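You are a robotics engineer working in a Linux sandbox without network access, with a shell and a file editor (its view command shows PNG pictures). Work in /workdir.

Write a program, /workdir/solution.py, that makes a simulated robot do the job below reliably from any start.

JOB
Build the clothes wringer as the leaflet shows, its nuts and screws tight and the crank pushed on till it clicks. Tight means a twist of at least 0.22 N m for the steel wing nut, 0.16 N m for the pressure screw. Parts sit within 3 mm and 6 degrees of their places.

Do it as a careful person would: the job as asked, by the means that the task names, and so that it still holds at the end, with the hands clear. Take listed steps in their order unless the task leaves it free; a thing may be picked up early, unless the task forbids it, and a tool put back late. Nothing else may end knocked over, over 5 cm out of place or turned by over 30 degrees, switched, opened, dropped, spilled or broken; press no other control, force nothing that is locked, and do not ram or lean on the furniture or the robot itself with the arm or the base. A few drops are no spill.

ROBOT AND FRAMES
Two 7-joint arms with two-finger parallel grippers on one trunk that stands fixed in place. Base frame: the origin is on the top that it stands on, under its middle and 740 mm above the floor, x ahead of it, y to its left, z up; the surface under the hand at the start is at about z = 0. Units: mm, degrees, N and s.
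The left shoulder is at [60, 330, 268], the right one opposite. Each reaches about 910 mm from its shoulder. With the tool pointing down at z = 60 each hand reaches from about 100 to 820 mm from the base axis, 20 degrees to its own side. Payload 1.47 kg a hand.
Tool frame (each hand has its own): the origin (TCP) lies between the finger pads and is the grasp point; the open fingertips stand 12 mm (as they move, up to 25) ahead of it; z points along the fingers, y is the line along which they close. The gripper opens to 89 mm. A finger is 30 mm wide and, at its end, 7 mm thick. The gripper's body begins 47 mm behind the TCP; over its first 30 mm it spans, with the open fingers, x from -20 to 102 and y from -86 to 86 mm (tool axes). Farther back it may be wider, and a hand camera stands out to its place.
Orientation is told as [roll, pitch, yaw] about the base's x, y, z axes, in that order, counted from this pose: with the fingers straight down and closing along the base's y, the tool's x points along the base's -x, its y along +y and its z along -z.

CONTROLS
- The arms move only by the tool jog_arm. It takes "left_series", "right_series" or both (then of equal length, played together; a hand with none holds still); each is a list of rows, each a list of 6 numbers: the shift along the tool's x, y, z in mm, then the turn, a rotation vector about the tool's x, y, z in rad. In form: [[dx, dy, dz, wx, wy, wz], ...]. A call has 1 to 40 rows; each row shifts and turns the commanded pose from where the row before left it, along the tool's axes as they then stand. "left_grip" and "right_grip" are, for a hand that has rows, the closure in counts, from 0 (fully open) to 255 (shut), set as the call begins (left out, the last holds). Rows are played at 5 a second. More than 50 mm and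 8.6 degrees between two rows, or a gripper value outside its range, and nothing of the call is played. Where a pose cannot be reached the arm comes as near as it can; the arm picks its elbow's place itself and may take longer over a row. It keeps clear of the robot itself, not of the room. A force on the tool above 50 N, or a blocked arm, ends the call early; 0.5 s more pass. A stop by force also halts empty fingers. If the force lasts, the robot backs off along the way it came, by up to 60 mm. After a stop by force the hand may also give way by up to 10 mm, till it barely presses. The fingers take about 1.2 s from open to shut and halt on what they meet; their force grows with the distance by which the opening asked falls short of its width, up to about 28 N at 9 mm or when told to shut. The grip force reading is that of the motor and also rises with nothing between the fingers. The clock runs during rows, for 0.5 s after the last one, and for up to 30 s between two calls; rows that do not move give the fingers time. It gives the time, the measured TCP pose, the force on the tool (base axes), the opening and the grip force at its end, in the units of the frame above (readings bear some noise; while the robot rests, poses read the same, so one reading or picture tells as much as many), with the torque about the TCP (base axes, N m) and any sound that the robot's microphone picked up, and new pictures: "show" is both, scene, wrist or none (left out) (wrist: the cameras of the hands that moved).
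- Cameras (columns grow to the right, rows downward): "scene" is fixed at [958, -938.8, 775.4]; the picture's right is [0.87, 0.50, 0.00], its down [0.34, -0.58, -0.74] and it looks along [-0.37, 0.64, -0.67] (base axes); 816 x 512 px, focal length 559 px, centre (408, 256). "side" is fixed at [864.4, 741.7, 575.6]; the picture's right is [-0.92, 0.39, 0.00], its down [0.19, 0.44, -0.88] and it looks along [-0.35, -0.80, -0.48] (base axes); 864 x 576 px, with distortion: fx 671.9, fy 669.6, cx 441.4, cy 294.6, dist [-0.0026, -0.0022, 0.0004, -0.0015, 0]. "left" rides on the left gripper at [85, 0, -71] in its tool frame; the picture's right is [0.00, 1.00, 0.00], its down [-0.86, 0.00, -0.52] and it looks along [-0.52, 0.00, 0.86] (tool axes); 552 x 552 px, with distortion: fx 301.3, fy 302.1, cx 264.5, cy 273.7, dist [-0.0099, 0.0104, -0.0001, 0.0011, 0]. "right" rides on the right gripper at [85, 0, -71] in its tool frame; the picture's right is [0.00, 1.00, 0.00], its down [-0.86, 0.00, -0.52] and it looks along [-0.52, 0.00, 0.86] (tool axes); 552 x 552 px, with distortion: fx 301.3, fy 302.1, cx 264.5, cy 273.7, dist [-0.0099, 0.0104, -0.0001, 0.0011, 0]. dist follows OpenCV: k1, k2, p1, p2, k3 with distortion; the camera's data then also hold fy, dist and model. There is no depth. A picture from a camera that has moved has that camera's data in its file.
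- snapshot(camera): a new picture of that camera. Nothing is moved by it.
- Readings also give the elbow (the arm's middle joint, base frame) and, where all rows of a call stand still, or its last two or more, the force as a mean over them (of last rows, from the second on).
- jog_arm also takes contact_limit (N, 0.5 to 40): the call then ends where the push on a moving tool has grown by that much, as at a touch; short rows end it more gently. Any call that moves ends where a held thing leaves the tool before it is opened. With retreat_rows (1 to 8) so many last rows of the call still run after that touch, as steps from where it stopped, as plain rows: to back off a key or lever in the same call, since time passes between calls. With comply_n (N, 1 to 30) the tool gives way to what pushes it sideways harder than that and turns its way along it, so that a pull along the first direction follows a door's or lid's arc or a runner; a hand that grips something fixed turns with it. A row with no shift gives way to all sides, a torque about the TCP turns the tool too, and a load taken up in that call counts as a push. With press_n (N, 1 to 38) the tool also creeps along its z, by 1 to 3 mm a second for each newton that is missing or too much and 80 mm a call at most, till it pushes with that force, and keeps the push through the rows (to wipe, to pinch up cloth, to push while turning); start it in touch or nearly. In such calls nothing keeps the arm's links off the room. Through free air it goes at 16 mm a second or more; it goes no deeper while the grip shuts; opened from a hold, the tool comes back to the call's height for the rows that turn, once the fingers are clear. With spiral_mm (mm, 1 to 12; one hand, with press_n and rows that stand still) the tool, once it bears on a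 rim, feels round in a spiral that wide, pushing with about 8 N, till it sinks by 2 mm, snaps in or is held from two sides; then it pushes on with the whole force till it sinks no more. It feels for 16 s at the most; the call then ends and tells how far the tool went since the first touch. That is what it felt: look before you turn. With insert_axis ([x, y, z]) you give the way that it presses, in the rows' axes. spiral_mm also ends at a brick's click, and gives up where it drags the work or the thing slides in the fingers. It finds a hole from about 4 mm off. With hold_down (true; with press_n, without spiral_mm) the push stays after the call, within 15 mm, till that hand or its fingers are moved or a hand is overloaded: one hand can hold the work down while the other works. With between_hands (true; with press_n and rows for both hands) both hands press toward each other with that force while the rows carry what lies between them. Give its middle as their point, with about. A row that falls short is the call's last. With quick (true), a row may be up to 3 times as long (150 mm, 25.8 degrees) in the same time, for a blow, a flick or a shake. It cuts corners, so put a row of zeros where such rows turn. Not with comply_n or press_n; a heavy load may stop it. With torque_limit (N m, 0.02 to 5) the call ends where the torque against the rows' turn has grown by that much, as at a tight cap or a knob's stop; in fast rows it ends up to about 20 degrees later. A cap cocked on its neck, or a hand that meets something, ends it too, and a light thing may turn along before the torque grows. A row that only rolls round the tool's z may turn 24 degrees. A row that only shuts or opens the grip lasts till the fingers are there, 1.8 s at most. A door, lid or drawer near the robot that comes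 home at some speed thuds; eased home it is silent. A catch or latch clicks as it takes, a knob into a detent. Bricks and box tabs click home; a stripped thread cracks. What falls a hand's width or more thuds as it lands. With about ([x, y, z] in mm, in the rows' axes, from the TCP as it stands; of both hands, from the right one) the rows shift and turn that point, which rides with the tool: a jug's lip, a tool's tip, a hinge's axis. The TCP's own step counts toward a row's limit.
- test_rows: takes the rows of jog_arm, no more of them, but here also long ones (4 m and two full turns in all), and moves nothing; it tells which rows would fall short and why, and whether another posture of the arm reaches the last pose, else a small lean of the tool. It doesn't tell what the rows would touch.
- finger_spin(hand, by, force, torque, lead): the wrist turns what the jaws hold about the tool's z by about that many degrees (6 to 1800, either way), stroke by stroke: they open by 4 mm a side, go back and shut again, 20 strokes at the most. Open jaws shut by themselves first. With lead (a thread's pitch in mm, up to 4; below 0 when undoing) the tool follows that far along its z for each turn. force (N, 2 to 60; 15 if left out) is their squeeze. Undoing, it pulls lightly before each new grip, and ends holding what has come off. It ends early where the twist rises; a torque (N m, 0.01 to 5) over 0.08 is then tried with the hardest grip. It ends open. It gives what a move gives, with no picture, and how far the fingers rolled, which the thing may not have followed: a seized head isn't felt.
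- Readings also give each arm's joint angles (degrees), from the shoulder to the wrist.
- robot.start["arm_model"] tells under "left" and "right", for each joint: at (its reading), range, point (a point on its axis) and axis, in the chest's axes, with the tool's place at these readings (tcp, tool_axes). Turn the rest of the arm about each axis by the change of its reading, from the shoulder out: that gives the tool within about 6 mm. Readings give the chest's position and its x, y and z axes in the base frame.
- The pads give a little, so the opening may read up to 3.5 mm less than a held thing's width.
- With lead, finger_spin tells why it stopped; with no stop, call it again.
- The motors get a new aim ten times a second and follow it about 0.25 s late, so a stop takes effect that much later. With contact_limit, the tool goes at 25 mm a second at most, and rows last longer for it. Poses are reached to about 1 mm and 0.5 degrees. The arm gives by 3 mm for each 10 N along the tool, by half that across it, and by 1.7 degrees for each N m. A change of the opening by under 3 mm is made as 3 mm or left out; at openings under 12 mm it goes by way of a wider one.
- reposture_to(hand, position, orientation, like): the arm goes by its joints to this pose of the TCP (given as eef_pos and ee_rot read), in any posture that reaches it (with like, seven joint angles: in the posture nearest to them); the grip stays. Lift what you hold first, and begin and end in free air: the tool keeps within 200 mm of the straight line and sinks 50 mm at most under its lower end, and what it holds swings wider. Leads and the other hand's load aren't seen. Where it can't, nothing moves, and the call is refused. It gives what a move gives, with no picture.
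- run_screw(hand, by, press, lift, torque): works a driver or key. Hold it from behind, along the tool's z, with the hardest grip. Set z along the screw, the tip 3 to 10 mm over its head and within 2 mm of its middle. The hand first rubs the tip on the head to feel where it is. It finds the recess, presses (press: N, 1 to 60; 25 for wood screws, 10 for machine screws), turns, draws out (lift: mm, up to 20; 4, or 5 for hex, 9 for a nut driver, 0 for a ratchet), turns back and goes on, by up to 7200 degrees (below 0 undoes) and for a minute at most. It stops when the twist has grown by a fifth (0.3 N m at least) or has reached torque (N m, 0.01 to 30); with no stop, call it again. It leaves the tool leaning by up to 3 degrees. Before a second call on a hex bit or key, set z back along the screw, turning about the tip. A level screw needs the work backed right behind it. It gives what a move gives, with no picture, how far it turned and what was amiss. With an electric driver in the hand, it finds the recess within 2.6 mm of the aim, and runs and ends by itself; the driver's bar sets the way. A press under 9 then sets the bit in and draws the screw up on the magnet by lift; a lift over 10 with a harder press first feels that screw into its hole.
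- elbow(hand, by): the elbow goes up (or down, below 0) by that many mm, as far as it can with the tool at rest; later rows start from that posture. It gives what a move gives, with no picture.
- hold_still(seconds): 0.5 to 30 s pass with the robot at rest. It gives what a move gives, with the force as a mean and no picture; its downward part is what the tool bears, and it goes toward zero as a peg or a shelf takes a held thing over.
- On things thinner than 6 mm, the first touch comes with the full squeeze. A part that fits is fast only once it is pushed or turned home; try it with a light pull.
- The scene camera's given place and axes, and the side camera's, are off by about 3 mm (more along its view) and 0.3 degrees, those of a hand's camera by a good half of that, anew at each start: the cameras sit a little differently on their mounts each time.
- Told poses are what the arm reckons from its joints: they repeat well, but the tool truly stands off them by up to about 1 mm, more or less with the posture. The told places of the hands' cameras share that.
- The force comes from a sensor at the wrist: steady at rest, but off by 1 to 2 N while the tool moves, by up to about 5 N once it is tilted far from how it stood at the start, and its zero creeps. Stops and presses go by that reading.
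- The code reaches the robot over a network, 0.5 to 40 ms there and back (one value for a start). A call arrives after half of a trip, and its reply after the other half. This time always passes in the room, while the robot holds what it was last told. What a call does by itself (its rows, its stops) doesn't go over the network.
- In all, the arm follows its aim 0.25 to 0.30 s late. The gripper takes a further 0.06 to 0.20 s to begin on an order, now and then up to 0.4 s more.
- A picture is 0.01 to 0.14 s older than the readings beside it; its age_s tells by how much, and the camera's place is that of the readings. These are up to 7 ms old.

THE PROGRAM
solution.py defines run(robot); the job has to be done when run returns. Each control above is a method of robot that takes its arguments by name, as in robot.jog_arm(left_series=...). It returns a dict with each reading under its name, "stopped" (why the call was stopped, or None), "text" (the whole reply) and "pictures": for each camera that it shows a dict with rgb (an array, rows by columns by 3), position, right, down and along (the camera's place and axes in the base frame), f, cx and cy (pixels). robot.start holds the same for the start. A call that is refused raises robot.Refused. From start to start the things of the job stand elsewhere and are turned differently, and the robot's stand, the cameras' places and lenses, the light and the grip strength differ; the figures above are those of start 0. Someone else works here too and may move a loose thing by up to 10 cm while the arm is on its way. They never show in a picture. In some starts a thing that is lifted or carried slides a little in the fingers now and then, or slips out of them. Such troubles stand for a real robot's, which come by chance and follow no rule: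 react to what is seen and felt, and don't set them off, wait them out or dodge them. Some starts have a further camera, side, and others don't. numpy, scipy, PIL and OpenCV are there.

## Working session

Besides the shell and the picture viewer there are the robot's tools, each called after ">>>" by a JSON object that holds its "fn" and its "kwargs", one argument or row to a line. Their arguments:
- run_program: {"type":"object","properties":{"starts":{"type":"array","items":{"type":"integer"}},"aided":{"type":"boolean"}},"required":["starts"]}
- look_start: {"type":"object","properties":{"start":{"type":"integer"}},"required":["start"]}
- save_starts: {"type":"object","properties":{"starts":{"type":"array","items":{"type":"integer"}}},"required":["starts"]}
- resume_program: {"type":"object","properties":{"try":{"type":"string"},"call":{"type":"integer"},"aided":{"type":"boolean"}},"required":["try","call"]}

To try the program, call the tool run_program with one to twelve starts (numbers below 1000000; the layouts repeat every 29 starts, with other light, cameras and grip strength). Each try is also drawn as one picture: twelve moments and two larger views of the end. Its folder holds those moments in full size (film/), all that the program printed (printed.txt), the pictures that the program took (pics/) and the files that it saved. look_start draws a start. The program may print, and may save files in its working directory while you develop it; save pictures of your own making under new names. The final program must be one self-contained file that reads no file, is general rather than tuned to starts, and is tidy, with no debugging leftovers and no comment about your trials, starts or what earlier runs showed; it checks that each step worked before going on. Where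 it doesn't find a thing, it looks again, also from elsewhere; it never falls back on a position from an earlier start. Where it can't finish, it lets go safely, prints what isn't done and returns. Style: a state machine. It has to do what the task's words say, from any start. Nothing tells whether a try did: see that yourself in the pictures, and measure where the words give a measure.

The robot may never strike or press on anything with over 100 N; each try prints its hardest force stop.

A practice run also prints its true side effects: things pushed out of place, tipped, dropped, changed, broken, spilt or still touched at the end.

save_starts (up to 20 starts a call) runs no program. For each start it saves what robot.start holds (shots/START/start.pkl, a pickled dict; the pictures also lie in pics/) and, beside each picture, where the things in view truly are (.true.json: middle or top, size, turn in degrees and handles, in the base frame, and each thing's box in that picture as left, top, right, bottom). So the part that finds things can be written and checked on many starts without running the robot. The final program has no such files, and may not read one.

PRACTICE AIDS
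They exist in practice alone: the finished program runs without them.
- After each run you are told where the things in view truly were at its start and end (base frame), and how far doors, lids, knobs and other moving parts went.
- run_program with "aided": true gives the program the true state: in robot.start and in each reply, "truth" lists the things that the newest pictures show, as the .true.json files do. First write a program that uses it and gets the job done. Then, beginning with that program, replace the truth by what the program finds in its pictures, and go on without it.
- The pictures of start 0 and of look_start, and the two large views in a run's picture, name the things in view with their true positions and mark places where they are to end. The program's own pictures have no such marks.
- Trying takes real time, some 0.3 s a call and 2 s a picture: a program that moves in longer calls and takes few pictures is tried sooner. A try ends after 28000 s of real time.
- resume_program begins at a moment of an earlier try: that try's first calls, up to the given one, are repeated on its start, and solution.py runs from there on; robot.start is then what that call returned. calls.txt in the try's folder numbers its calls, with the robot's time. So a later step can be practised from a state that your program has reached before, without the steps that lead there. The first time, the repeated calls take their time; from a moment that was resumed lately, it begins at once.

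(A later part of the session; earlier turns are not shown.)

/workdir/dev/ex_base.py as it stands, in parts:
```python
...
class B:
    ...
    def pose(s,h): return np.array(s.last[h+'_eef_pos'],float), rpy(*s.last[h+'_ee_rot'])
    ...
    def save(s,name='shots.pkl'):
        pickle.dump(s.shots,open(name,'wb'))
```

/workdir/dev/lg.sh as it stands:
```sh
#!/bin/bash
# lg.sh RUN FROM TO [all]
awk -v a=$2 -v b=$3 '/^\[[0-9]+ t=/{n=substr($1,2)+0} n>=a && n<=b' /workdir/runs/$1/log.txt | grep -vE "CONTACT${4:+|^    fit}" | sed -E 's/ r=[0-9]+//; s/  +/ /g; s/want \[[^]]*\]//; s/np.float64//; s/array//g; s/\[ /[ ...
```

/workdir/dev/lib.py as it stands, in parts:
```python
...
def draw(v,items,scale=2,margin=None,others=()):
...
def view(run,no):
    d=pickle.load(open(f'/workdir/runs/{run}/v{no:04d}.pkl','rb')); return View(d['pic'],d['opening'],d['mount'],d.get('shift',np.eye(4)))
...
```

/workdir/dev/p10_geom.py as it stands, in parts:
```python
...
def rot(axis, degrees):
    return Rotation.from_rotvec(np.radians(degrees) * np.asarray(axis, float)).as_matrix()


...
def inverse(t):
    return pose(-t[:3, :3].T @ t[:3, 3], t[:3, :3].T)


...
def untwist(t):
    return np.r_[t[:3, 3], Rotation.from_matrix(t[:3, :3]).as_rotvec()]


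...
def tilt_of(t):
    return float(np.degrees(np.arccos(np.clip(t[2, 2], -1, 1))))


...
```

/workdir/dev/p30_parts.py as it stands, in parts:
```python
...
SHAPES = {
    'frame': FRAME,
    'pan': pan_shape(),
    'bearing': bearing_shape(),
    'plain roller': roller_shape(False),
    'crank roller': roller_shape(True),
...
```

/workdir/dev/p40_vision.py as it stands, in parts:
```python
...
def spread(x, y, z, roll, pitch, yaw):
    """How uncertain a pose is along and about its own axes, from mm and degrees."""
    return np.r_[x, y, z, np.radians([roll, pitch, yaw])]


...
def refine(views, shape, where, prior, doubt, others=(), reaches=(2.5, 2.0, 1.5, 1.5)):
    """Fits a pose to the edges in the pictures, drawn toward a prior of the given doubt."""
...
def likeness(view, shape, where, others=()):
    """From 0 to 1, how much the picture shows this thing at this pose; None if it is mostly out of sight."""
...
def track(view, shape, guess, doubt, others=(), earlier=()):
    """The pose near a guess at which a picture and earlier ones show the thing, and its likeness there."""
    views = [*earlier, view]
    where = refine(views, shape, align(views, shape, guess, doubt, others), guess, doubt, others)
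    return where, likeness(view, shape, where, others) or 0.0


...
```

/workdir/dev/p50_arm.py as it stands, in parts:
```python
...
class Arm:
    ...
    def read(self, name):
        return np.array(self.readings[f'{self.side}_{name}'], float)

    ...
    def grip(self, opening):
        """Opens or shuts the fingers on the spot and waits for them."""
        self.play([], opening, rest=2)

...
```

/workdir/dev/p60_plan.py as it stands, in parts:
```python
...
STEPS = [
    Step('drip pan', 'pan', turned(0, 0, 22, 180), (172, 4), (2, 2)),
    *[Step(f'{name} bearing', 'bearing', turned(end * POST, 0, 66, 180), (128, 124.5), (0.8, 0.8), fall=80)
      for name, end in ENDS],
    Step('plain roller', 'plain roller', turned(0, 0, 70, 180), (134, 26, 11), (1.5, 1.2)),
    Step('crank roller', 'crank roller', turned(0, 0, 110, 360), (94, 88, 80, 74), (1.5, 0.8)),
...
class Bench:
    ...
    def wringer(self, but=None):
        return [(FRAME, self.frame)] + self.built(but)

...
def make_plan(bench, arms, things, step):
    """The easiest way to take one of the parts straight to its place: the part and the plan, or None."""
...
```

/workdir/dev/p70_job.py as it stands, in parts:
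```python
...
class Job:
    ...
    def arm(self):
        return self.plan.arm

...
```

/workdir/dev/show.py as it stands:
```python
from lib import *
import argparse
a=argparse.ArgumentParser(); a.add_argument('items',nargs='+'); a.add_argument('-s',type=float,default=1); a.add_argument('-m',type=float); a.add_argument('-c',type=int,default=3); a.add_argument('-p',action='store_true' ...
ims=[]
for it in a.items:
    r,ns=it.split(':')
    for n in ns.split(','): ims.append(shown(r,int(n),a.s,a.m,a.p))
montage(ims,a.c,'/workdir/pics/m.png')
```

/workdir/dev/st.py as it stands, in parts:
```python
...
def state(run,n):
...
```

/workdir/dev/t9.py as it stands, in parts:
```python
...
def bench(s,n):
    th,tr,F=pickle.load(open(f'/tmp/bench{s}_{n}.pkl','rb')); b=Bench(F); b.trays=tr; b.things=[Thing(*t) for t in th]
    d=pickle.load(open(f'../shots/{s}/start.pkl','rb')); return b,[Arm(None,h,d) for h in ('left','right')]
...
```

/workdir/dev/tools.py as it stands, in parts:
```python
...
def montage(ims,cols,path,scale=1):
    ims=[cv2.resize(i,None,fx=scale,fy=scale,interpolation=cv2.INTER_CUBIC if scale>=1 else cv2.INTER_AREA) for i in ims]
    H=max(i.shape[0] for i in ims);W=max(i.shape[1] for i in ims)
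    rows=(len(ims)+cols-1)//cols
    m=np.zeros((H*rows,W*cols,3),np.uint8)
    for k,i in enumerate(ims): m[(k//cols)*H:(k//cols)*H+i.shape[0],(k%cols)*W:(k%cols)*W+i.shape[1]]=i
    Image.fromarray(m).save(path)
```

View /workdir/pics/m.png

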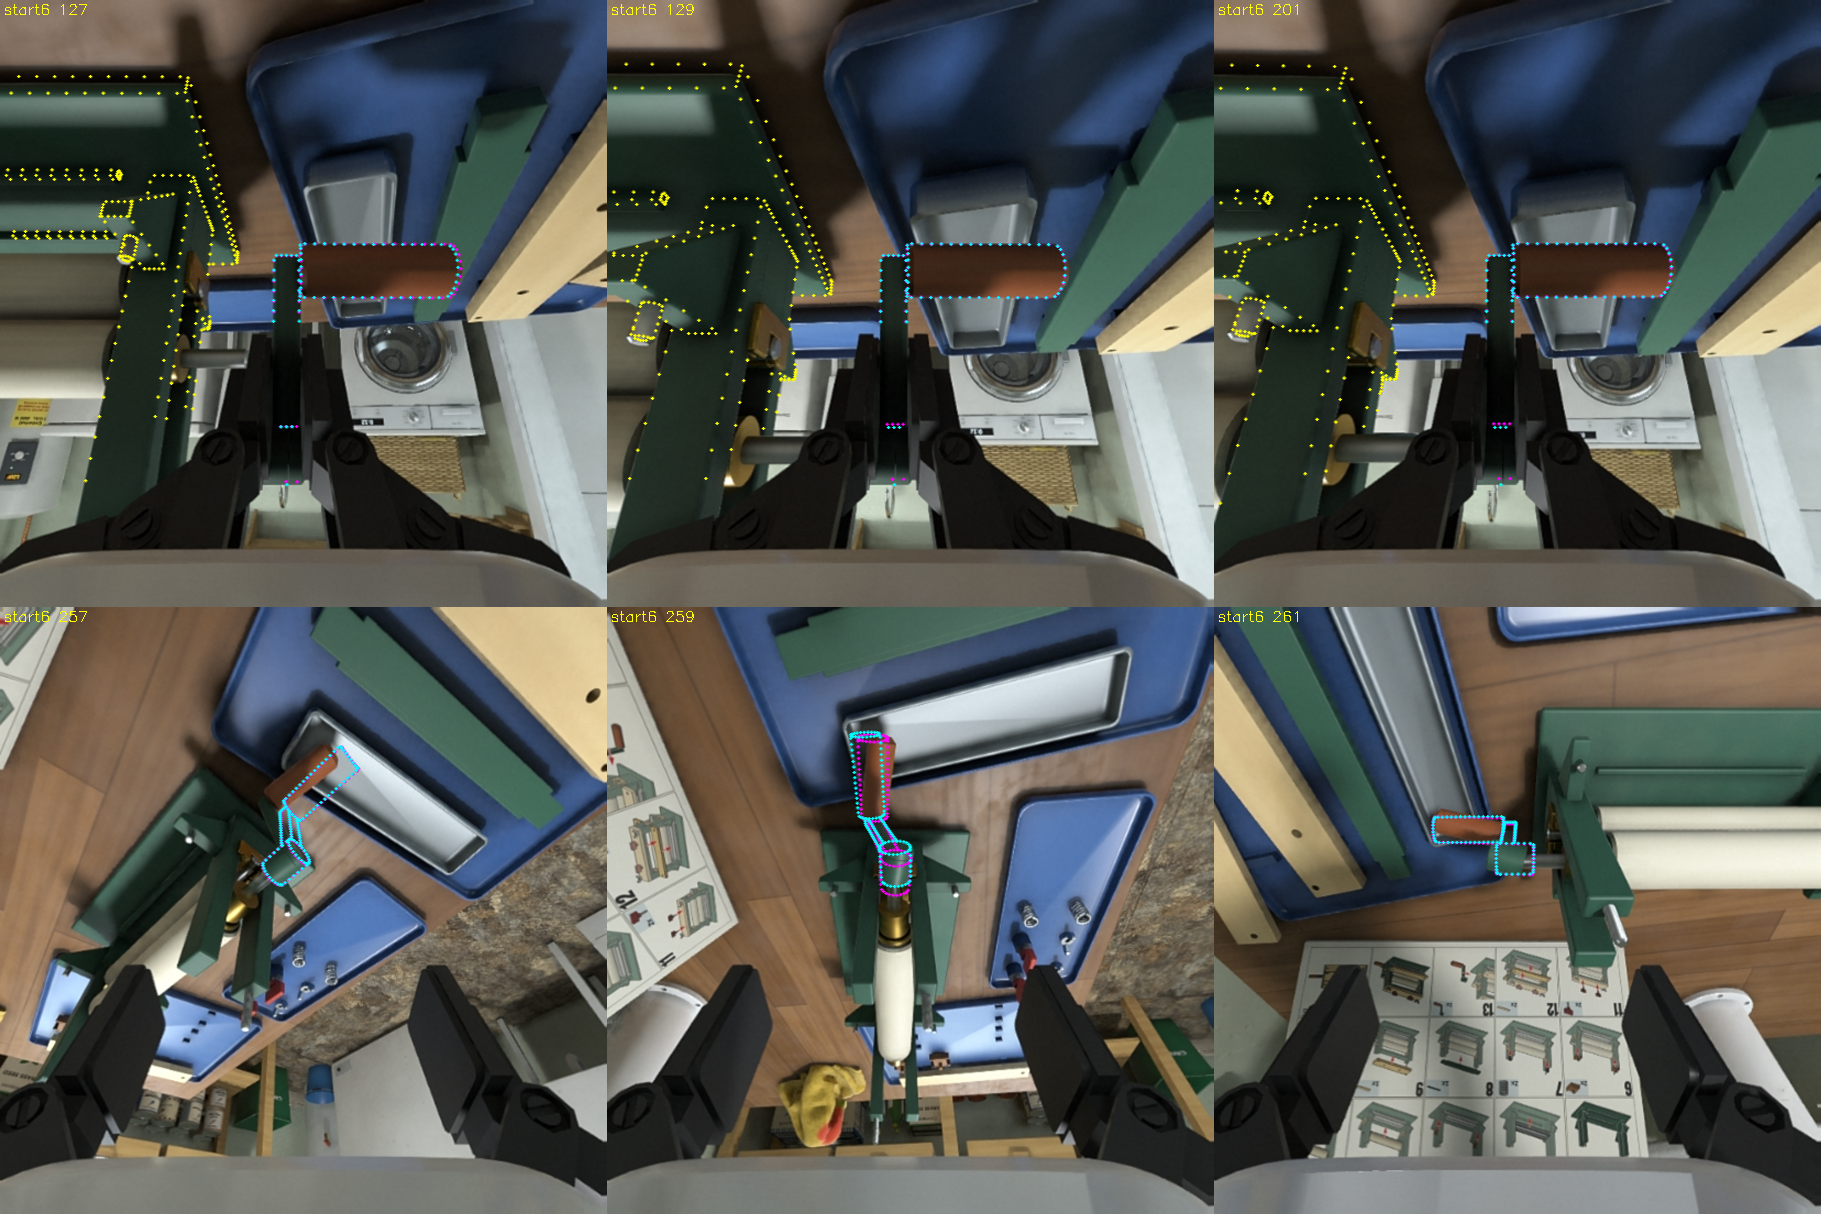

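```bash
cd /workdir/dev; cat lib.py | head -40; cat st.py; cat > t40.py <<'E'
from lib import *
from st import *
j=state('018_start6',255)
print(type(j))
E
python t40.py; for r in 018_start4 018_start26; do grep -nE "INSPECT crank l|: crank *$" ../runs/$r/log.txt | cut -c1-150; done
```

```text
import glob,pickle,time,os
for _f in sorted(glob.glob('/workdir/dev/p[0-9][0-9]_*.py')): exec(compile(open(_f).read(),_f,'exec'))
from tools import montage
def mk(shot,mount=np.eye(4)): return View(shot['pic'],shot['read'][shot['cam']+'_grip_width'],mount,np.eye(4))
def draw(v,items,scale=2,margin=None,others=()):
    im=cv2.resize(v.rgb.clip(0,255).astype(np.uint8),None,fx=scale,fy=scale,interpolation=cv2.INTER_CUBIC); al=[]
    for k,(sh,T) in enumerate(items):
        P,_=v.edges(sh,T,others); uv=v.project(apply(T,P)); al.append(uv)
        for u in uv: cv2.circle(im,tuple(((u+.5)*scale*8-4).round().astype(int)),8,[(255,0,255),(0,255,255),(255,255,0)][k%3],-1,cv2.LINE_AA,3)
    al=np.vstack(al) if al else []
    if len(al) and margin is not None:
        a=np.maximum((al.min(0)-margin)*scale,0).astype(int); b=((al.max(0)+margin)*scale).astype(int); im=im[a[1]:b[1],a[0]:b[0]]
    return im
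np.set_printoptions(precision=2,suppress=True,linewidth=160)
def view(run,no):
    d=pickle.load(open(f'/workdir/runs/{run}/v{no:04d}.pkl','rb')); return View(d['pic'],d['opening'],d['mount'],d.get('shift',np.eye(4)))
def fits(run): return pickle.load(open(f'/workdir/runs/{run}/fits.pkl','rb'))
def shown(run,no,scale=2,margin=None,plain=False):
    v=view(run,no); im=cv2.resize(v.rgb.clip(0,255).astype(np.uint8),None,fx=scale,fy=scale,interpolation=cv2.INTER_CUBIC); al=[]
    for k,f in enumerate([f for f in fits(run) if f['no']==no and f['kind'] in SHAPES]):
        P,_=v.edges(SHAPES[f['kind']],f['where'],[(SHAPES[a],b) for a,b in f['others'] if a in SHAPES]); uv=v.project(apply(f['where'],P))
        if f['kind']!='frame' or not al: al.append(uv)
        if not plain:
          for u in uv: cv2.circle(im,tuple(((u+.5)*scale*8-4).round().astype(int)),8,[(255,0,255),(0,255,255),(255,255,0)][k%3],-1,cv2.LINE_AA,3)
    al=np.vstack(al) if al else []
    if len(al) and margin is not None:
        a=np.maximum((al.min(0)-margin)*scale,0).astype(int); b=((al.max(0)+margin)*scale).astype(int); im=im[a[1]:b[1],a[0]:b[0]]
    cv2.putText(im,f'{run[4:]} {no}',(3,14),0,.5,(255,255,0),1)
    return im
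from lib import *
def _unplain(o,m):
    if isinstance(o, dict) and '__view' in o: return view(m['run'],int(o['__view'][-8:-4]))
    if isinstance(o, dict) and '__cls' in o:
        if id(o) not in m:
            x = object.__new__(globals()[o['__cls']]); m[id(o)] = x
            vars(x).update({k: _unplain(v,m) for k, v in o.items() if k != '__cls'})
        return m[id(o)]
    if isinstance(o, dict): return {k: _unplain(v,m) for k, v in o.items()}
    if isinstance(o, (list, tuple)): return type(o)(_unplain(v,m) for v in o)
    return o
def state(run,n):
    raw=pickle.load(open(f'/workdir/runs/{run}/s{n:04d}.pkl','rb')); d=_unplain(raw,{'run':run})
    class R: start=d['readings']; Refused=KeyError
    job=Job(R)
    for k, v in d['job'].items():
        if isinstance(v, tuple) and v and isinstance(v[0], str) and v[0] in ('Plan', 'Way'):
            o = object.__new__(globals()[v[0]]); vars(o).update(v[2], arm=getattr(job, v[1])); v = o
        setattr(job, k, v)
    job.todo = [s for s in STEPS if s.name in d['todo']]
    for a in job.arms:
        vars(a).update(d['arms'][a.side]); a.load = a.load and (SHAPES[a.load[0]], a.load[1])
    return job
222:[173 t=341 r=1695] choose: crank 
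230:[177 t=348 r=1722] take: crank 
242:[188 t=368 r=1818] insert: crank 
249:[193 t=375 r=1851] let_go: crank 
250:[195 t=378 r=1862] check: crank 
253:    INSPECT crank like 0.82 [ 0.72 -0.08  1.18  8.84 -1.21  2.85]
254:[197 t=382 r=1879] press_crank: crank 
276:[224 t=430 r=2121] check: crank 
279:    INSPECT crank like 0.80 [-0.1  -0.43  1.05  3.85 -0.1  -0.66]
280:[226 t=433 r=2133] hang_crank: crank 
281:[231 t=447 r=2187] check: crank 
284:    INSPECT crank like 0.78 [ 0.03 -0.16  0.82  3.81 -0.08 -0.83]
261:[216 t=428 r=2083] choose: crank 
269:[220 t=434 r=2110] take: crank 
278:[230 t=452 r=2205] insert: crank 
284:[235 t=461 r=2246] let_go: crank 
285:[237 t=464 r=2260] choose: crank 
293:[243 t=475 r=2294] take: crank 
305:[254 t=496 r=2389] insert: crank 
308:[256 t=499 r=2405] try_beside: crank 
313:[260 t=504 r=2427] insert: crank 
318:[263 t=508 r=2455] try_beside: crank 
325:[268 t=513 r=2485] insert: crank 
330:[271 t=517 r=2512] try_beside: crank 
335:[275 t=522 r=2539] insert: crank 
339:[278 t=527 r=2571] let_go: crank 
340:[280 t=530 r=2589] check: crank 
343:    INSPECT crank like 0.83 [-1.21  0.5   0.41  6.63  3.13  4.3 ]
344:[282 t=535 r=2615] press_crank: crank 
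368:[309 t=583 r=2900] check: crank 
371:    INSPECT crank like 0.89 [-1.41 -0.17  0.34  2.66  0.26 -0.85]Traceback (most recent call last):
  File "/workdir/dev/t40.py", line 3, in <module>
    j=state('018_start6',255)
  File "/workdir/dev/st.py", line 13, in state
    raw=pickle.load(open(f'/workdir/runs/{run}/s{n:04d}.pkl','rb')); d=_unplain(raw,{'run':run})
                                                                       ~~~~~~~~^^^^^^^^^^^^^^^^^
  File "/workdir/dev/st.py", line 9, in _unplain
    if isinstance(o, dict): return {k: _unplain(v,m) for k, v in o.items()}
                                       ~~~~~~~~^^^^^
  File "/workdir/dev/st.py", line 9, in _unplain
    if isinstance(o, dict): return {k: _unplain(v,m) for k, v in o.items()}
                                       ~~~~~~~~^^^^^
  File "/workdir/dev/st.py", line 7, in _unplain
    vars(x).update({k: _unplain(v,m) for k, v in o.items() if k != '__cls'})
                       ~~~~~~~~^^^^^
  File "/workdir/dev/st.py", line 10, in _unplain
    if isinstance(o, (list, tuple)): return type(o)(_unplain(v,m) for v in o)
                                            ~~~~~~~^^^^^^^^^^^^^^^^^^^^^^^^^^
  File "/workdir/dev/st.py", line 10, in <genexpr>
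    if isinstance(o, (list, tuple)): return type(o)(_unplain(v,m) for v in o)
                                                    ~~~~~~~~^^^^^
  File "/workdir/dev/st.py", line 7, in _unplain
    vars(x).update({k: _unplain(v,m) for k, v in o.items() if k != '__cls'})
                       ~~~~~~~~^^^^^
  File "/workdir/dev/st.py", line 10, in _unplain
    if isinstance(o, (list, tuple)): return type(o)(_unplain(v,m) for v in o)
                                            ~~~~~~~^^^^^^^^^^^^^^^^^^^^^^^^^^
  File "/workdir/dev/st.py", line 10, in <genexpr>
    if isinstance(o, (list, tuple)): return type(o)(_unplain(v,m) for v in o)
                                                    ~~~~~~~~^^^^^
  File "/workdir/dev/st.py", line 3, in _unplain
    if isinstance(o, dict) and '__view' in o: return view(m['run'],int(o['__view'][-8:-4]))
                                                     ~~~~^^^^^^^^^^^^^^^^^^^^^^^^^^^^^^^^^^
  File "/workdir/dev/lib.py", line 16, in view
    d=pickle.load(open(f'/workdir/runs/{run}/v{no:04d}.pkl','rb')); return View(d['pic'],d['opening'],d['mount'],d.get('shift',np.eye(4)))
                  ~~~~^^^^^^^^^^^^^^^^^^^^^^^^^^^^^^^^^^^^^^^^^^^
FileNotFoundError: [Errno 2] No such file or directory: '/workdir/runs/018_start6/v0027.pkl'
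```

```bash
cd /workdir/runs; ls | tr '\n' ' ' | cut -c1-1500; echo; for r in 018_start6 018_start4 018_start26 018_start15 018_start8; do echo $r $(ls $r | grep -c '^v') $(ls $r | grep -c '^s') $(ls $r | grep '^v' | tr '\n' ' ' | sed 's/.pkl//g' | cut -c1-400); done; df -h /workdir | tail -1; du -sh /workdir/runs
```

```text
003_start0 004_start0 005_start0 006_start0 007_start0 008_start0 009_start1 009_start10 009_start14 009_start15 009_start16 009_start22 009_start23 009_start26 009_start5 009_start6 009_start7 009_start8 010_start0 011_start0 011_start1 011_start10 011_start14 011_start15 011_start16 011_start22 011_start23 011_start5 011_start6 011_start7 011_start8 012_start0 012_start1 012_start10 012_start14 012_start15 012_start22 012_start23 012_start26 012_start5 012_start6 012_start7 012_start8 013_start26 014_start26 015_start26 016_start0 016_start1 016_start14 016_start2 016_start23 016_start26 016_start3 016_start4 016_start5 016_start7 016_start8 016_start9 017_start0 017_start10 017_start14 017_start15 017_start22 017_start23 017_start26 017_start4 017_start5 017_start6 017_start8 017_start9 018_start0 018_start10 018_start14 018_start15 018_start22 018_start23 018_start26 018_start4 018_start5 018_start6 018_start8 018_start9 

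018_start6 38 72 v0009 v0011 v0014 v0016 v0037 v0039 v0048 v0057 v0059 v0068 v0077 v0080 v0095 v0104 v0107 v0118 v0120 v0122 v0127 v0129 v0144 v0166 v0199 v0201 v0224 v0257 v0259 v0261 v0265 v0267 v0269 v0274 v0277 v0281 v0283 v0285 v0288 v0291
018_start4 23 53 v0009 v0011 v0014 v0016 v0037 v0039 v0048 v0057 v0059 v0075 v0084 v0087 v0102 v0111 v0114 v0126 v0175 v0177 v0183 v0185 v0197 v0226 v0233
018_start26 27 69 v0009 v0011 v0013 v0015 v0036 v0038 v0047 v0056 v0058 v0068 v0077 v0080 v0096 v0105 v0108 v0120 v0218 v0220 v0225 v0227 v0241 v0243 v0249 v0251 v0265 v0282 v0313
018_start15 15 35 v0006 v0009 v0011 v0014 v0016 v0019 v0021 v0023 v0025 v0027 v0029 v0031 v0036 v0039 v0053
018_start8 29 55 v0009 v0011 v0013 v0015 v0035 v0037 v0046 v0055 v0057 v0073 v0085 v0088 v0103 v0112 v0117 v0128 v0137 v0139 v0148 v0157 v0159 v0185 v0195 v0197 v0206 v0215 v0217 v0228 v0230
/dev/vda        252G  5.6G   76G   7% /
1.9G	/workdir/runs
```

```bash
cd /workdir/dev; python - <<'E'
s=open('st.py').read()
s=s.replace("return view(m['run'],int(o['__view'][-8:-4]))","return view(m['run'],int(o['__view'][-8:-4])) if os.path.exists(f\"/workdir/runs/{m['run']}/v{o['__view'][-8:-4]}.pkl\") else None")
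open('st.py','w').write(s)
E
cat > t40.py <<'E'
from lib import *
from st import *
from PIL import Image
j=state('018_start6',255)
seat=j.site@j.seat(); sh=SHAPES['crank']; oth=j.bench.wringer()
vs=[view('018_start6',n) for n in (257,259,261)]
print('left at',untwist(inverse(seat)@j.thing.pose)*[1,1,1,57.3,57.3,57.3])
d=spread(3,1.5,1.5,15,4,4)
w,l=track(vs[2],sh,seat,d,oth,vs[:2])
for _ in range(2): w=refine(vs,sh,w,w,d,oth)
print('joint',untwist(inverse(seat)@w)*[1,1,1,57.3,57.3,57.3],[likeness(v,sh,w,oth) for v in vs])
ims=[draw(v,[(sh,w)],3,30,oth) for v in vs]
for v in vs:
    for dd in (spread(2,.7,.7,15,1.5,1.5),spread(3,1,1,15,3,3),spread(3,1,1,20,4,4)):
        for g in (seat,j.thing.pose):
            x,l=track(v,sh,g,dd,oth); print(untwist(inverse(seat)@x)*[1,1,1,57.3,57.3,57.3],round(l,2))
    print()
Image.fromarray(montage(ims,3)).save('/workdir/pics/m.png') if montage(ims,3) is not None else 0
E
grep -n "def montage" -A12 tools.py; python t40.py
```

```text
22:def montage(ims,cols,path,scale=1):
23-    ims=[cv2.resize(i,None,fx=scale,fy=scale,interpolation=cv2.INTER_CUBIC if scale>=1 else cv2.INTER_AREA) for i in ims]
24-    H=max(i.shape[0] for i in ims);W=max(i.shape[1] for i in ims)
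25-    rows=(len(ims)+cols-1)//cols
26-    m=np.zeros((H*rows,W*cols,3),np.uint8)
27-    for k,i in enumerate(ims): m[(k//cols)*H:(k//cols)*H+i.shape[0],(k%cols)*W:(k%cols)*W+i.shape[1]]=i
28-    Image.fromarray(m).save(path)
left at [ 0.88  0.81 -2.06 16.11 -0.12  0.2 ]
joint [ 2.42  2.72 -0.98 17.25 10.69  7.51] [0.43311473797105077, 0.5323554693136472, 0.5608129836524285]
[3.92 0.29 0.19 0.78 0.39 2.18] 0.18
[ 3.79  1.16 -1.06  1.26 -0.48  1.78] 0.18
[4.25 0.3  0.09 1.37 1.56 2.73] 0.2
[ 2.64  1.69 -0.99 17.36  9.65  7.37] 0.43
[4.27 0.15 0.03 1.23 2.5  2.89] 0.19
[ 2.73  1.62 -0.97 17.41  9.93  7.51] 0.43

[ 3.21  0.62 -0.07 17.17 -0.14  4.12] 0.28
[ 2.29  1.24 -0.9  19.65 -0.98  1.56] 0.18
[ 3.95  0.15 -0.69 16.5   9.77  7.09] 0.53
[ 3.53  0.7  -1.18 16.97  9.45  6.69] 0.51
[ 3.56  0.66  0.23 16.64 -1.38  5.84] 0.3
[ 3.04  1.35 -1.3  17.12  9.4   7.14] 0.52

[-3.04  0.15 -0.49 12.46  0.12  3.02] 0.26
[-3.06  0.18 -1.33 13.   -0.6   2.89] 0.27
[ 3.29  0.12 -2.11 32.5  10.09  0.82] 0.18
[ 2.42  0.93 -1.75 16.99  9.38  8.47] 0.59
[ 3.11  0.17 -2.26 33.35 11.94  1.45] 0.19
[ 2.28  0.94 -1.65 17.05  9.16  8.51] 0.6
Traceback (most recent call last):
  File "/workdir/dev/t40.py", line 18, in <module>
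    Image.fromarray(montage(ims,3)).save('/workdir/pics/m.png') if montage(ims,3) is not None else 0
                                                                   ~~~~~~~^^^^^^^
TypeError: montage() missing 1 required positional argument: 'path'
```

```bash
cd /workdir/dev; ./lg.sh 018_start4 188 235 | cut -c1-200; ./lg.sh 018_start26 275 320 | cut -c1-200;
```

```text
[188 t=368] insert: crank 
 t370 h 5.8/6.6 off [0.3 -0.1 -0.]  F [0. 0.1 -0.1] T [-0.01 0.03 -0.03] 
 t371 h 3.6/4.6 off [0.2 -0.1 -0.]  F [-0.1 0.2 0.] T [-0.02 0.04 -0.03] 
 STOP t372 h 1.4/1.5 off [-0.4 0.6 -0.]  F [0. 0. -0.2] T [0. 0.01 0.] 
 t374 h 0.5/0.3 off [-0.5 0.1 -0.]  F [0.1 0.3 0.] T [-0.01 0.03 -0.01] 
 t375 h -0.8/-0.8 off [0. 0.1 -0.]  F [-0. 0.1 -0.1] T [-0.01 0.02 -0.02] 
[193 t=375] let_go: crank 
[195 t=378] check: crank 
 fit v197 crank d [0.72 -0.08 1.18 8.84 -1.21 2.85] like 0.49
 fit v197 crank d [0.57 0.1 1.29 8.76 -1.18 3.77] like 0.52
 INSPECT crank like 0.82 [0.72 -0.08 1.18 8.84 -1.21 2.85]
[197 t=382] press_crank: crank 
 vice [[0.0, 0.0, 0.0], [-0.0, -0.0, -0.0]] [[0.7, 0.2, -0.3], [-0.3, 0.0, -0.2]] [[463.2, -37.4, 109.6], [466.5, -379.4, 106.4]]
 vice [[0.0, 0.0, 0.0], [-0.0, -0.0, -0.0]] [[-0.1, 0.1, -0.0], [0.1, -0.1, -0.0]] [[463.2, -53.7, 110.3], [466.5, -356.9, 107.0]]
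 vice [[-2.2, 0.0, -0.0], [2.2, -0.0, -0.0]] [[0.9, -0.0, 0.3], [-3.5, 0.4, -0.3]] [[463.6, -55.3, 110.6], [466.6, -356.9, 107.0]]
 vice [[-2.2, -0.0, 0.1], [1.1, 0.1, -0.1]] [[0.7, -0.2, 0.4], [-4.5, -0.7, -0.9]] [[463.1, -57.6, 110.6], [466.5, -356.9, 107.0]]
 vice [[-2.2, -0.0, 0.1], [0.5, -0.1, -0.2]] [[4.6, 0.4, 0.9], [-5.8, 0.0, -1.1]] [[464.6, -57.9, 110.4], [466.5, -356.8, 107.0]]
 vice [[-2.2, 0.1, 0.2], [1.7, 0.0, -0.2]] [[6.3, 0.3, 1.3], [-8.1, -0.1, -1.7]] [[464.8, -58.4, 110.5], [466.6, -356.8, 107.1]]
 vice [[-2.2, 0.1, 0.3], [1.4, -0.0, -0.3]] [[10.3, 1.4, 2.3], [-11.1, 1.3, -0.1]] [[464.9, -58.5, 110.4], [466.8, -356.8, 107.1]]
 vice [[-2.2, 0.3, 0.5], [1.9, 0.3, -0.0]] [[13.8, 2.0, 2.2], [-13.6, 1.3, -0.6]] [[465.0, -58.6, 110.5], [466.8, -356.8, 107.1]]
 vice [[-2.2, 0.4, 0.4], [2.3, 0.3, -0.1]] [[17.8, 3.3, 3.4], [-18.1, 0.2, -2.3]] [[465.0, -58.7, 110.4], [466.6, -356.8, 107.1]]
 vice [[-2.2, 0.7, 0.7], [2.1, 0.0, -0.5]] [[21.2, 3.6, 3.0], [-20.1, 0.5, -1.0]] [[465.0, -58.7, 110.4], [466.6, -356.9, 107.1]]
 vice [[-2.2, 0.7, 0.6], [2.8, 0.1, -0.2]] [[23.6, 3.1, 3.2], [-25.7, 1.1, -2.1]] [[465.0, -58.8, 110.3], [466.5, -356.8, 107.1]]
 #215 jog_arm ['heard: snap']
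 vice [[-2.2, 0.6, 0.6], [1.3, 0.2, -0.4]] [[26.0, 3.3, 2.8], [-27.6, 1.6, -0.9]] [[464.8, -60.0, 110.8], [466.7, -356.8, 107.2]]
 vice [[4.0, 0.7, 0.6], [-4.0, 0.3, -0.2]] [[18.7, -0.6, -0.5], [-21.1, 0.0, 0.0]] [[464.4, -59.9, 110.9], [466.5, -356.9, 107.1]]
 vice [[4.0, -0.1, -0.1], [-4.0, 0.0, 0.0]] [[11.3, -1.9, -2.4], [-14.4, 0.7, 2.2]] [[463.0, -59.7, 111.1], [466.4, -356.8, 107.0]]
 vice [[4.0, -0.4, -0.5], [-4.0, 0.1, 0.4]] [[5.8, -2.5, -2.0], [-8.6, 0.1, 1.6]] [[462.6, -59.6, 111.4], [466.3, -356.8, 107.0]]
 vice [[2.6, -0.5, -0.4], [-3.9, 0.0, 0.3]] [[2.6, -1.0, -0.5], [-3.1, -0.5, 1.7]] [[461.8, -59.5, 112.3], [465.7, -356.8, 106.4]]
 vice [[10.0, 0.0, 0.0], [-10.0, -0.0, -0.0]] [[-0.1, 0.1, -0.0], [0.3, -0.1, -0.1]] [[461.0, -51.1, 113.1], [464.9, -366.0, 105.2]]
 vice [[10.0, 0.0, 0.0], [-10.0, -0.0, -0.0]] [[-0.2, 0.2, 0.0], [0.3, -0.1, -0.2]] [[460.4, -41.3, 113.2], [465.1, -375.6, 105.4]]
[224 t=430] check: crank 
 fit v226 crank d [-0.1 -0.43 1.05 3.85 -0.1 -0.66] like 0.48
 fit v226 crank d [-0.02 -0.73 1.1 3.6 -0.2 -0.93] like 0.49
 INSPECT crank like 0.80 [-0.1 -0.43 1.05 3.85 -0.1 -0.66]
[226 t=433] hang_crank: crank 
[231 t=447] check: crank 
 fit v233 crank d [0.03 -0.16 0.82 3.81 -0.08 -0.83] like 0.47
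 fit v233 crank d [-0.05 -0.16 1.03 3.61 -0.11 -0.92] like 0.47
 INSPECT crank like 0.78 [0.03 -0.16 0.82 3.81 -0.08 -0.83]
[233 t=450] choose: None 
[233 t=450] finish: None 
END ('finish', None) calls 234 t 453.1 real 2211
[275 t=522] insert: crank 
 t523 h 7.2/7.0 off [-0.4 -0.9 0.]  F [0.1 0.1 0.3] T [-0.05 0.06 -0.03] 
 t525 h 4.1/4.0 off [-0.3 -1.6 0.]  F [0.4 0.4 0.2] T [-0.01 0.04 0.02] 
 t527 h -0.3/-0.0 off [-0.9 -0.7 0.]  F [0.2 -0. 0.3] T [-0.03 0.03 -0.01] 
[278 t=527] let_go: crank 
[280 t=530] check: crank 
 fit v282 crank d [-1.21 0.5 0.41 6.63 3.13 4.3] like 0.50
 fit v282 crank d [-0.9 0.3 0.37 7.18 5.03 5.15] like 0.52
 INSPECT crank like 0.83 [-1.21 0.5 0.41 6.63 3.13 4.3]
[282 t=535] press_crank: crank 
 vice [[0.0, 0.0, 0.0], [-0.0, -0.0, -0.0]] [[0.1, -0.3, -0.4], [-0.2, 0.4, 0.4]] [[478.7, -11.7, 112.5], [466.0, -349.7, 105.3]]
 vice [[0.0, 0.0, 0.0], [-0.0, -0.0, -0.0]] [[0.0, -0.0, 0.0], [-0.3, -0.0, -0.1]] [[478.2, -22.4, 112.4], [467.4, -327.7, 105.6]]
 vice [[-2.2, -0.0, 0.0], [2.1, -0.0, -0.0]] [[3.0, 0.3, 0.6], [-3.9, 0.3, -0.5]] [[478.6, -22.9, 112.5], [467.8, -327.7, 105.6]]
 vice [[-2.2, 0.1, 0.1], [1.8, 0.1, -0.1]] [[5.9, 0.6, 0.9], [-6.3, 0.3, -0.9]] [[478.8, -23.3, 112.6], [467.8, -327.7, 105.6]]
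 vice [[-2.3, 0.1, 0.2], [2.1, 0.1, -0.2]] [[1.6, 0.1, 0.4], [-10.5, -0.4, -1.7]] [[477.5, -28.7, 113.2], [467.7, -327.6, 105.7]]
 vice [[-2.2, 0.0, 0.1], [-1.7, -0.1, -0.3]] [[2.3, 0.2, 0.3], [-7.0, -0.7, 0.1]] [[477.7, -30.7, 113.0], [467.7, -327.7, 105.7]]
 vice [[-2.2, 0.0, 0.1], [0.1, -0.1, 0.0]] [[5.6, 0.5, 0.7], [-7.0, -0.6, 0.2]] [[478.0, -30.9, 112.9], [467.7, -327.7, 105.7]]
 vice [[-2.2, 0.1, 0.1], [1.6, -0.1, 0.0]] [[8.3, 1.5, 1.4], [-9.8, 1.9, 0.9]] [[478.3, -31.0, 112.9], [467.9, -327.7, 105.6]]
 vice [[-2.2, 0.3, 0.3], [1.6, 0.4, 0.2]] [[12.3, 2.1, 1.1], [-12.0, 0.8, -1.5]] [[478.6, -31.2, 112.9], [467.9, -327.7, 105.6]]
 vice [[-2.2, 0.4, 0.2], [2.4, 0.2, -0.3]] [[14.7, 1.6, 1.2], [-16.3, 0.7, -0.5]] [[478.9, -31.3, 112.8], [467.9, -327.7, 105.6]]
 vice [[-2.2, 0.3, 0.2], [1.5, 0.1, -0.1]] [[18.5, 3.2, 2.4], [-18.5, 0.2, -1.1]] [[478.9, -31.4, 112.8], [468.0, -327.6, 105.6]]
 vice [[-2.2, 0.6, 0.5], [2.2, 0.0, -0.2]] [[22.3, 4.5, 3.5], [-22.0, 1.0, -1.4]] [[478.9, -31.5, 112.9], [468.0, -327.7, 105.6]]
 vice [[-2.2, 0.9, 0.7], [2.4, 0.2, -0.3]] [[24.1, 3.3, 2.0], [-25.4, 2.6, 0.4]] [[478.9, -31.6, 112.9], [468.1, -327.7, 105.7]]
 #300 jog_arm ['heard: snap']
 vice [[-2.2, 0.7, 0.4], [1.7, 0.5, 0.1]] [[25.9, 2.8, 2.4], [-28.3, 0.9, -0.7]] [[478.7, -32.3, 113.2], [468.0, -327.6, 105.7]]
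 vice [[4.0, 0.6, 0.5], [-4.0, 0.2, -0.1]] [[20.1, -0.5, -0.0], [-22.8, 0.1, -0.5]] [[478.6, -32.2, 113.2], [467.9, -327.7, 105.8]]
 vice [[4.0, -0.1, -0.0], [-4.0, 0.0, -0.1]] [[13.4, -1.6, -1.7], [-15.7, -1.3, 0.2]] [[477.5, -32.0, 113.4], [467.6, -327.7, 105.8]]
 vice [[4.0, -0.3, -0.3], [-4.0, -0.3, 0.0]] [[7.3, -2.9, -3.0], [-9.0, -0.5, 1.7]] [[476.7, -31.9, 113.4], [467.6, -327.7, 105.8]]
 vice [[3.3, -0.6, -0.6], [-4.0, -0.1, 0.3]] [[4.2, -1.7, -1.6], [-3.2, -1.1, 0.7]] [[476.0, -31.7, 114.0], [467.2, -327.5, 105.8]]
 vice [[10.0, 0.0, 0.0], [-10.0, -0.0, -0.0]] [[0.0, -0.0, -0.1], [-0.0, 0.1, -0.1]] [[474.8, -24.0, 115.1], [465.9, -335.6, 104.5]]
 vice [[10.0, 0.0, 0.0], [-10.0, -0.0, -0.0]] [[0.0, 0.1, -0.0], [0.0, -0.0, -0.2]] [[474.9, -14.0, 115.0], [465.2, -345.7, 104.2]]
[309 t=583] check: crank 
 fit v313 crank d [-1.41 -0.17 0.34 2.66 0.26 -0.85] like 0.54
 fit v313 crank d [-1.45 -0.09 0.35 2.67 0.28 -0.9] like 0.54
 INSPECT crank like 0.89 [-1.41 -0.17 0.34 2.66 0.26 -0.85]
[313 t=588] choose: None 
[313 t=588] finish: None 
END ('finish', None) calls 314 t 591.8 real 2941
```

```bash
cd /workdir/dev; python show.py 018_start4:197,226,233 018_start26:282,313 -c 3 -s 3 -m 50
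```

```text
(no output)
```

View /workdir/pics/m.png

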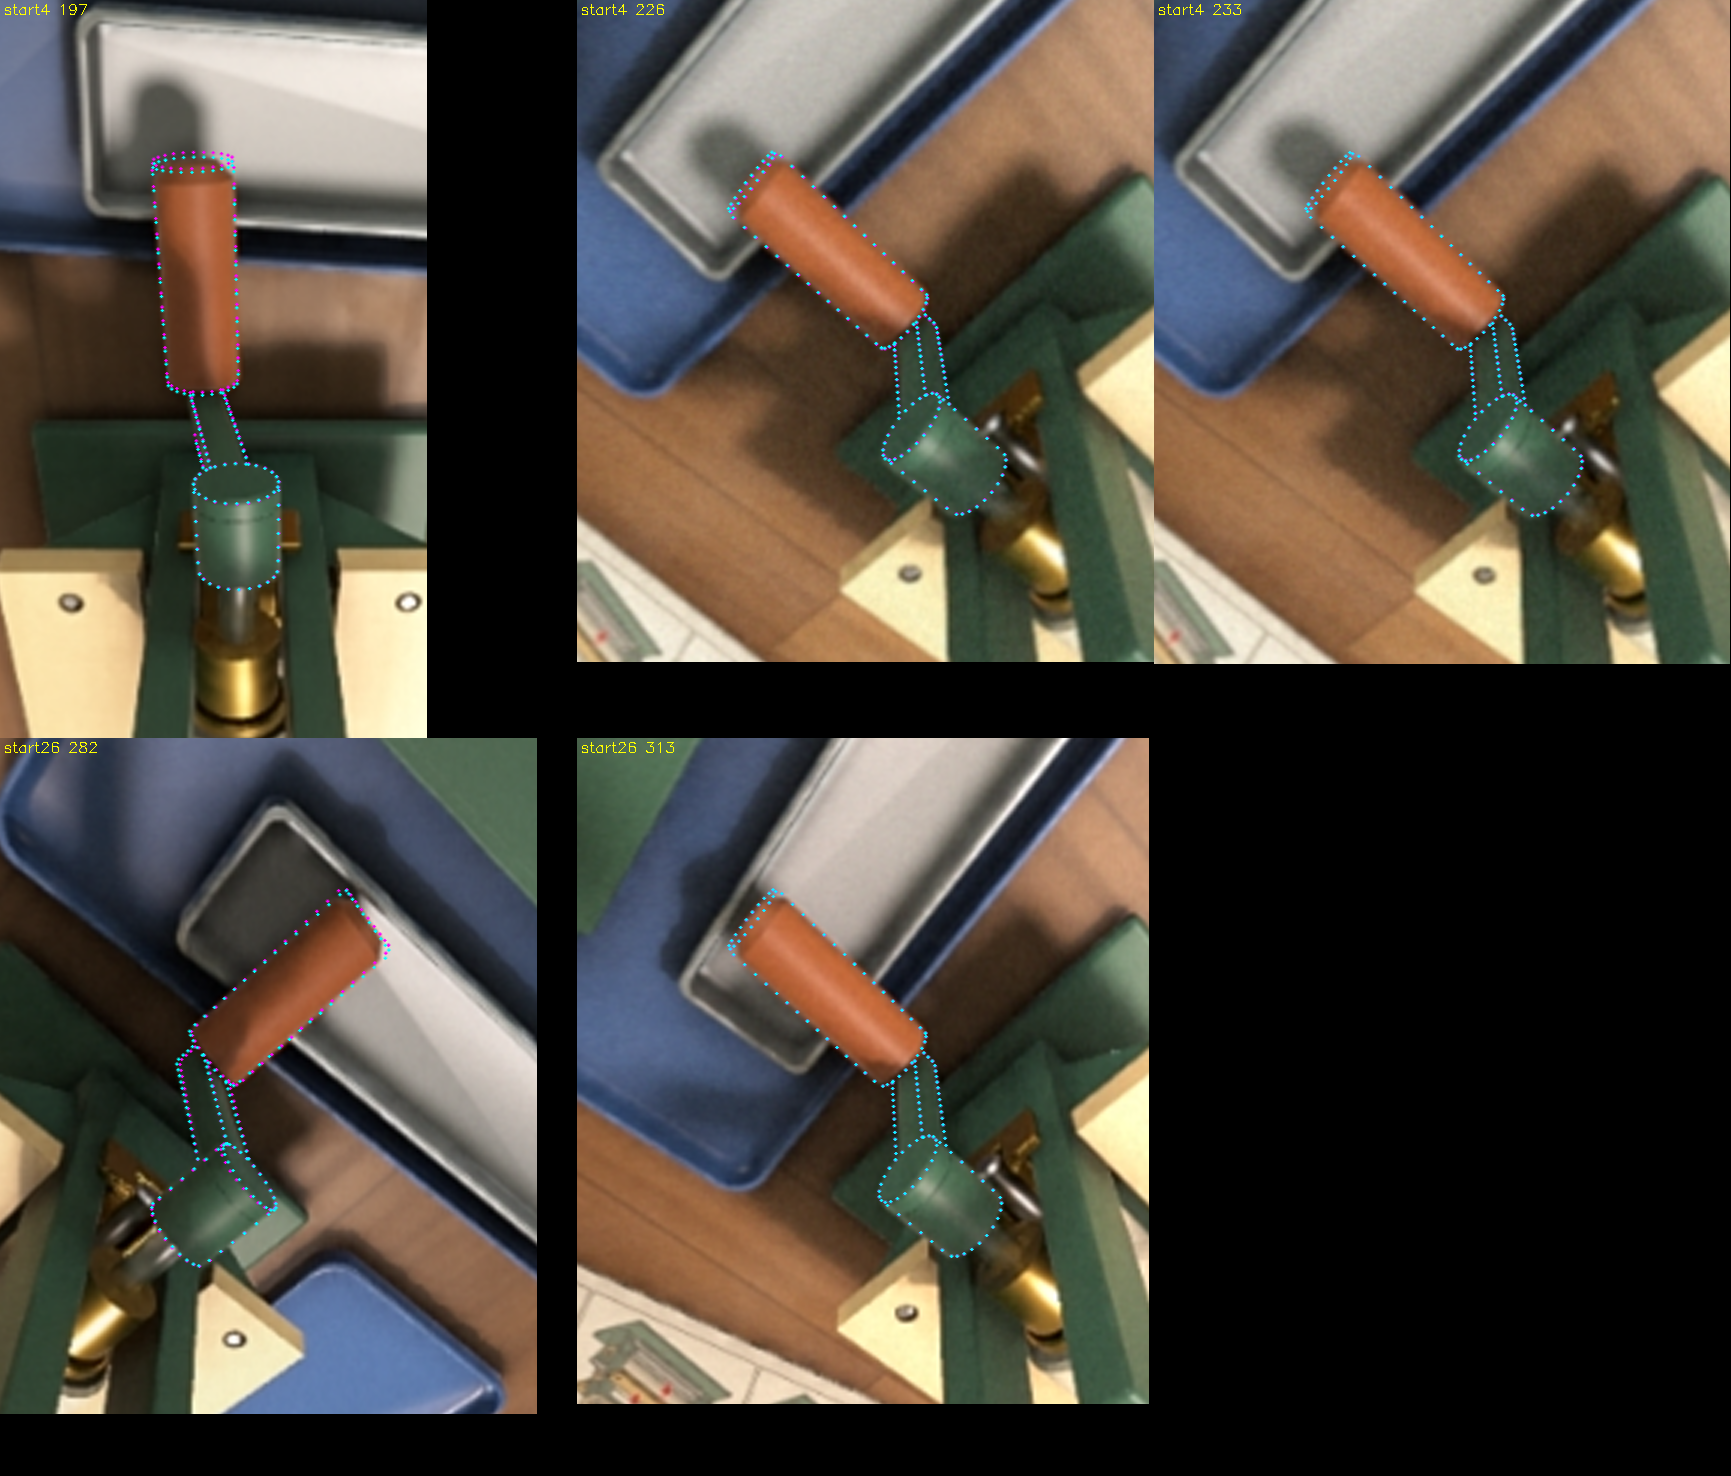

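```bash
cd /workdir/runs; for r in 0*_start*; do if grep -qE "press_crank" $r/log.txt 2>/dev/null; then echo "== $r"; grep -E "INSPECT crank l|hang_crank|press_crank|let_go: crank *$|approach: crank \(|fit v[0-9]+ crank d" $r/log.txt | awk '/let_go/{f=1} f' | grep -vE "^    fit" | cut -c1-140; fi; done; grep -n -i -E "crank" ../runs/018_start4/*.txt -l; grep -i -E "crank|roller" ../runs/018_start4/printed.txt | head
```

```text
== 012_start26
[147 t=269 r=1019] let_go: crank 
[149 t=272 r=1032] press_crank: crank 
== 012_start5
[141 t=257 r=947] let_go: crank 
[143 t=260 r=957] approach: crank ('right', array([ 0.  , 19.59, 22.24]), 1.1, 24.0, 0.0, True, 74)
[174 t=307 r=1164] let_go: crank 
[176 t=310 r=1175] press_crank: crank 
== 012_start6
[152 t=266 r=974] let_go: crank 
[154 t=269 r=984] press_crank: crank 
== 012_start8
[142 t=270 r=999] let_go: crank 
[144 t=273 r=1011] press_crank: crank 
== 016_start14
[692 t=1389 r=7426] let_go: crank 
[694 t=1392 r=7438] press_crank: crank 
    INSPECT crank like 0.99 [-0.12 -0.32 -0.27  3.54 -0.19 -1.24]
== 016_start23
[1084 t=1978 r=10039] let_go: crank 
[1086 t=1981 r=10053] press_crank: crank 
  File "solution.py", line 1758, in press_crank
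END ('press_crank', 'crank') calls 1093 t 2001.1 real 10154
== 016_start3
[763 t=1527 r=7833] let_go: crank 
[765 t=1530 r=7843] press_crank: crank 
    INSPECT crank like 0.78 [ 0.69 -0.23  0.95  4.73 -0.57 -1.07]
== 016_start9
[850 t=1581 r=8587] let_go: crank 
[852 t=1585 r=8606] press_crank: crank 
    INSPECT crank like 0.31 [ 3.75 -0.12 -0.52 -0.98  1.5  -1.93]
== 018_start26
[235 t=461 r=2246] let_go: crank 
[237 t=464 r=2260] approach: crank ('right', array([ 0.  , 18.72, 22.1 ]), 1.1, 24.0, 0.0, True, 82)
[278 t=527 r=2571] let_go: crank 
    INSPECT crank like 0.83 [-1.21  0.5   0.41  6.63  3.13  4.3 ]
[282 t=535 r=2615] press_crank: crank 
    INSPECT crank like 0.89 [-1.41 -0.17  0.34  2.66  0.26 -0.85]
== 018_start4
[193 t=375 r=1851] let_go: crank 
    INSPECT crank like 0.82 [ 0.72 -0.08  1.18  8.84 -1.21  2.85]
[197 t=382 r=1879] press_crank: crank 
    INSPECT crank like 0.80 [-0.1  -0.43  1.05  3.85 -0.1  -0.66]
[226 t=433 r=2133] hang_crank: crank 
    INSPECT crank like 0.78 [ 0.03 -0.16  0.82  3.81 -0.08 -0.83]
../runs/018_start4/log.txt
```

```bash
cd /workdir/dev; cat t39.py; cat > t41.py <<'E'
from lib import *
from st import *
import re,copy
for run in ('016_start14','016_start3','016_start9','016_start23','018_start4','018_start26','018_start6'):
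    L=open(f'/workdir/runs/{run}/log.txt').read()
    n=int(re.findall(r'\[(\d+) t=\d+ r=\d+\] approach: crank \(',L)[-1])
    j=state(run,n); th=j.thing
    out=[]
    for x in (171,168,166.5,165):
        st=copy.copy(STEPS[-1]); st.goals=[pose((x,0,110),rot(X,s-90)) for s in (0,8,16,24,32)]; st.rims=(181.6-x,)
        f=make_plan(j.bench,j.arms,[th],st)
        out.append(f and (f[1].arm.side,round(90-tilt_of(f[1].goal)),f[1].grip.pose[:3,3].round().tolist(),f[1].opening))
    print(run,out)
E
python t41.py
```

```text
from st import *
import sys
def desc(b,th,p): return f"{p.arm.side} g{p.grip.pose[:3,3].round()} c{p.grip.cost:.1f} op{p.opening:.0f} tip{tilt_of(p.goal):.0f} rel{p.release}"
for r in sorted(glob.glob('/workdir/runs/016_start*'))[int(sys.argv[1])::2]:
    r=os.path.basename(r); ss=sorted(int(g[-8:-4]) for g in glob.glob(f'/workdir/runs/{r}/s*.pkl')); j=state(r,ss[4]); b=j.bench; b.failed=[]; t0=time.time()
    if any(t.seat is not None for t in b.things): print('built?')
    b.set_frame(flat(*b.frame[:2,3],0,yaw_of(b.frame)))
    for t in b.things:
        z=t.pose[2,3]; b.settle(t)
        if t.kind in('board','beam','bar') and abs(t.pose[2,3]-KINDS[t.kind].rests[0])>.3 or abs(t.pose[2,3]-KINDS[t.kind].rests[0])>.5: print('   odd',t.kind,t.pose[:3,3].round(1),round(z,1),round(tilt_of(t.pose),1))
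    print(r); j.todo=list(STEPS); j.setbacks=0
    for _ in range(26):
        if not j.todo: break
        nx=j.choose()
        if nx!=j.approach: print('  NO PLAN',j.step.name); j.todo.pop(0); continue
        st,th,p=j.step,j.thing,j.plan
        if st.aslant or not st.lasting or p.grip.cost>.7 or p.opening<p.grip.width+13.9 and p.opening>13: print('  ',st.name,'' if st.lasting else 'DETOUR %s'%(b.frame@p.goal)[:3,3].round(),desc(b,th,p))
        if st.lasting:
            j.site=b.frame; th.pose=b.frame@p.goal; j.clicked=True; th.seat=j.seat(); b.set_frame(b.frame); j.todo.pop(0)
        else: th.pose=b.frame@p.goal
    print('  ',round(time.time()-t0),'s')Traceback (most recent call last):
  File "/workdir/dev/t41.py", line 11, in <module>
    f=make_plan(j.bench,j.arms,[th],st)
  File "/workdir/dev/p60_plan.py", line 395, in make_plan
    taking = grip.cost + strain(arm, thing.pose @ grip.pose) + bench.ill_luck(thing.pose @ grip.pose)
                                                               ~~~~~~~~~~~~~~^^^^^^^^^^^^^^^^^^^^^^^^
  File "/workdir/dev/p60_plan.py", line 229, in ill_luck
    return sum(1 + (angle < 20) for distance, angle in (gap(tool, other) for other in self.failed) if distance < 15)
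                                                                                      ^^^^^^^^^^^
AttributeError: 'Bench' object has no attribute 'failed'
```

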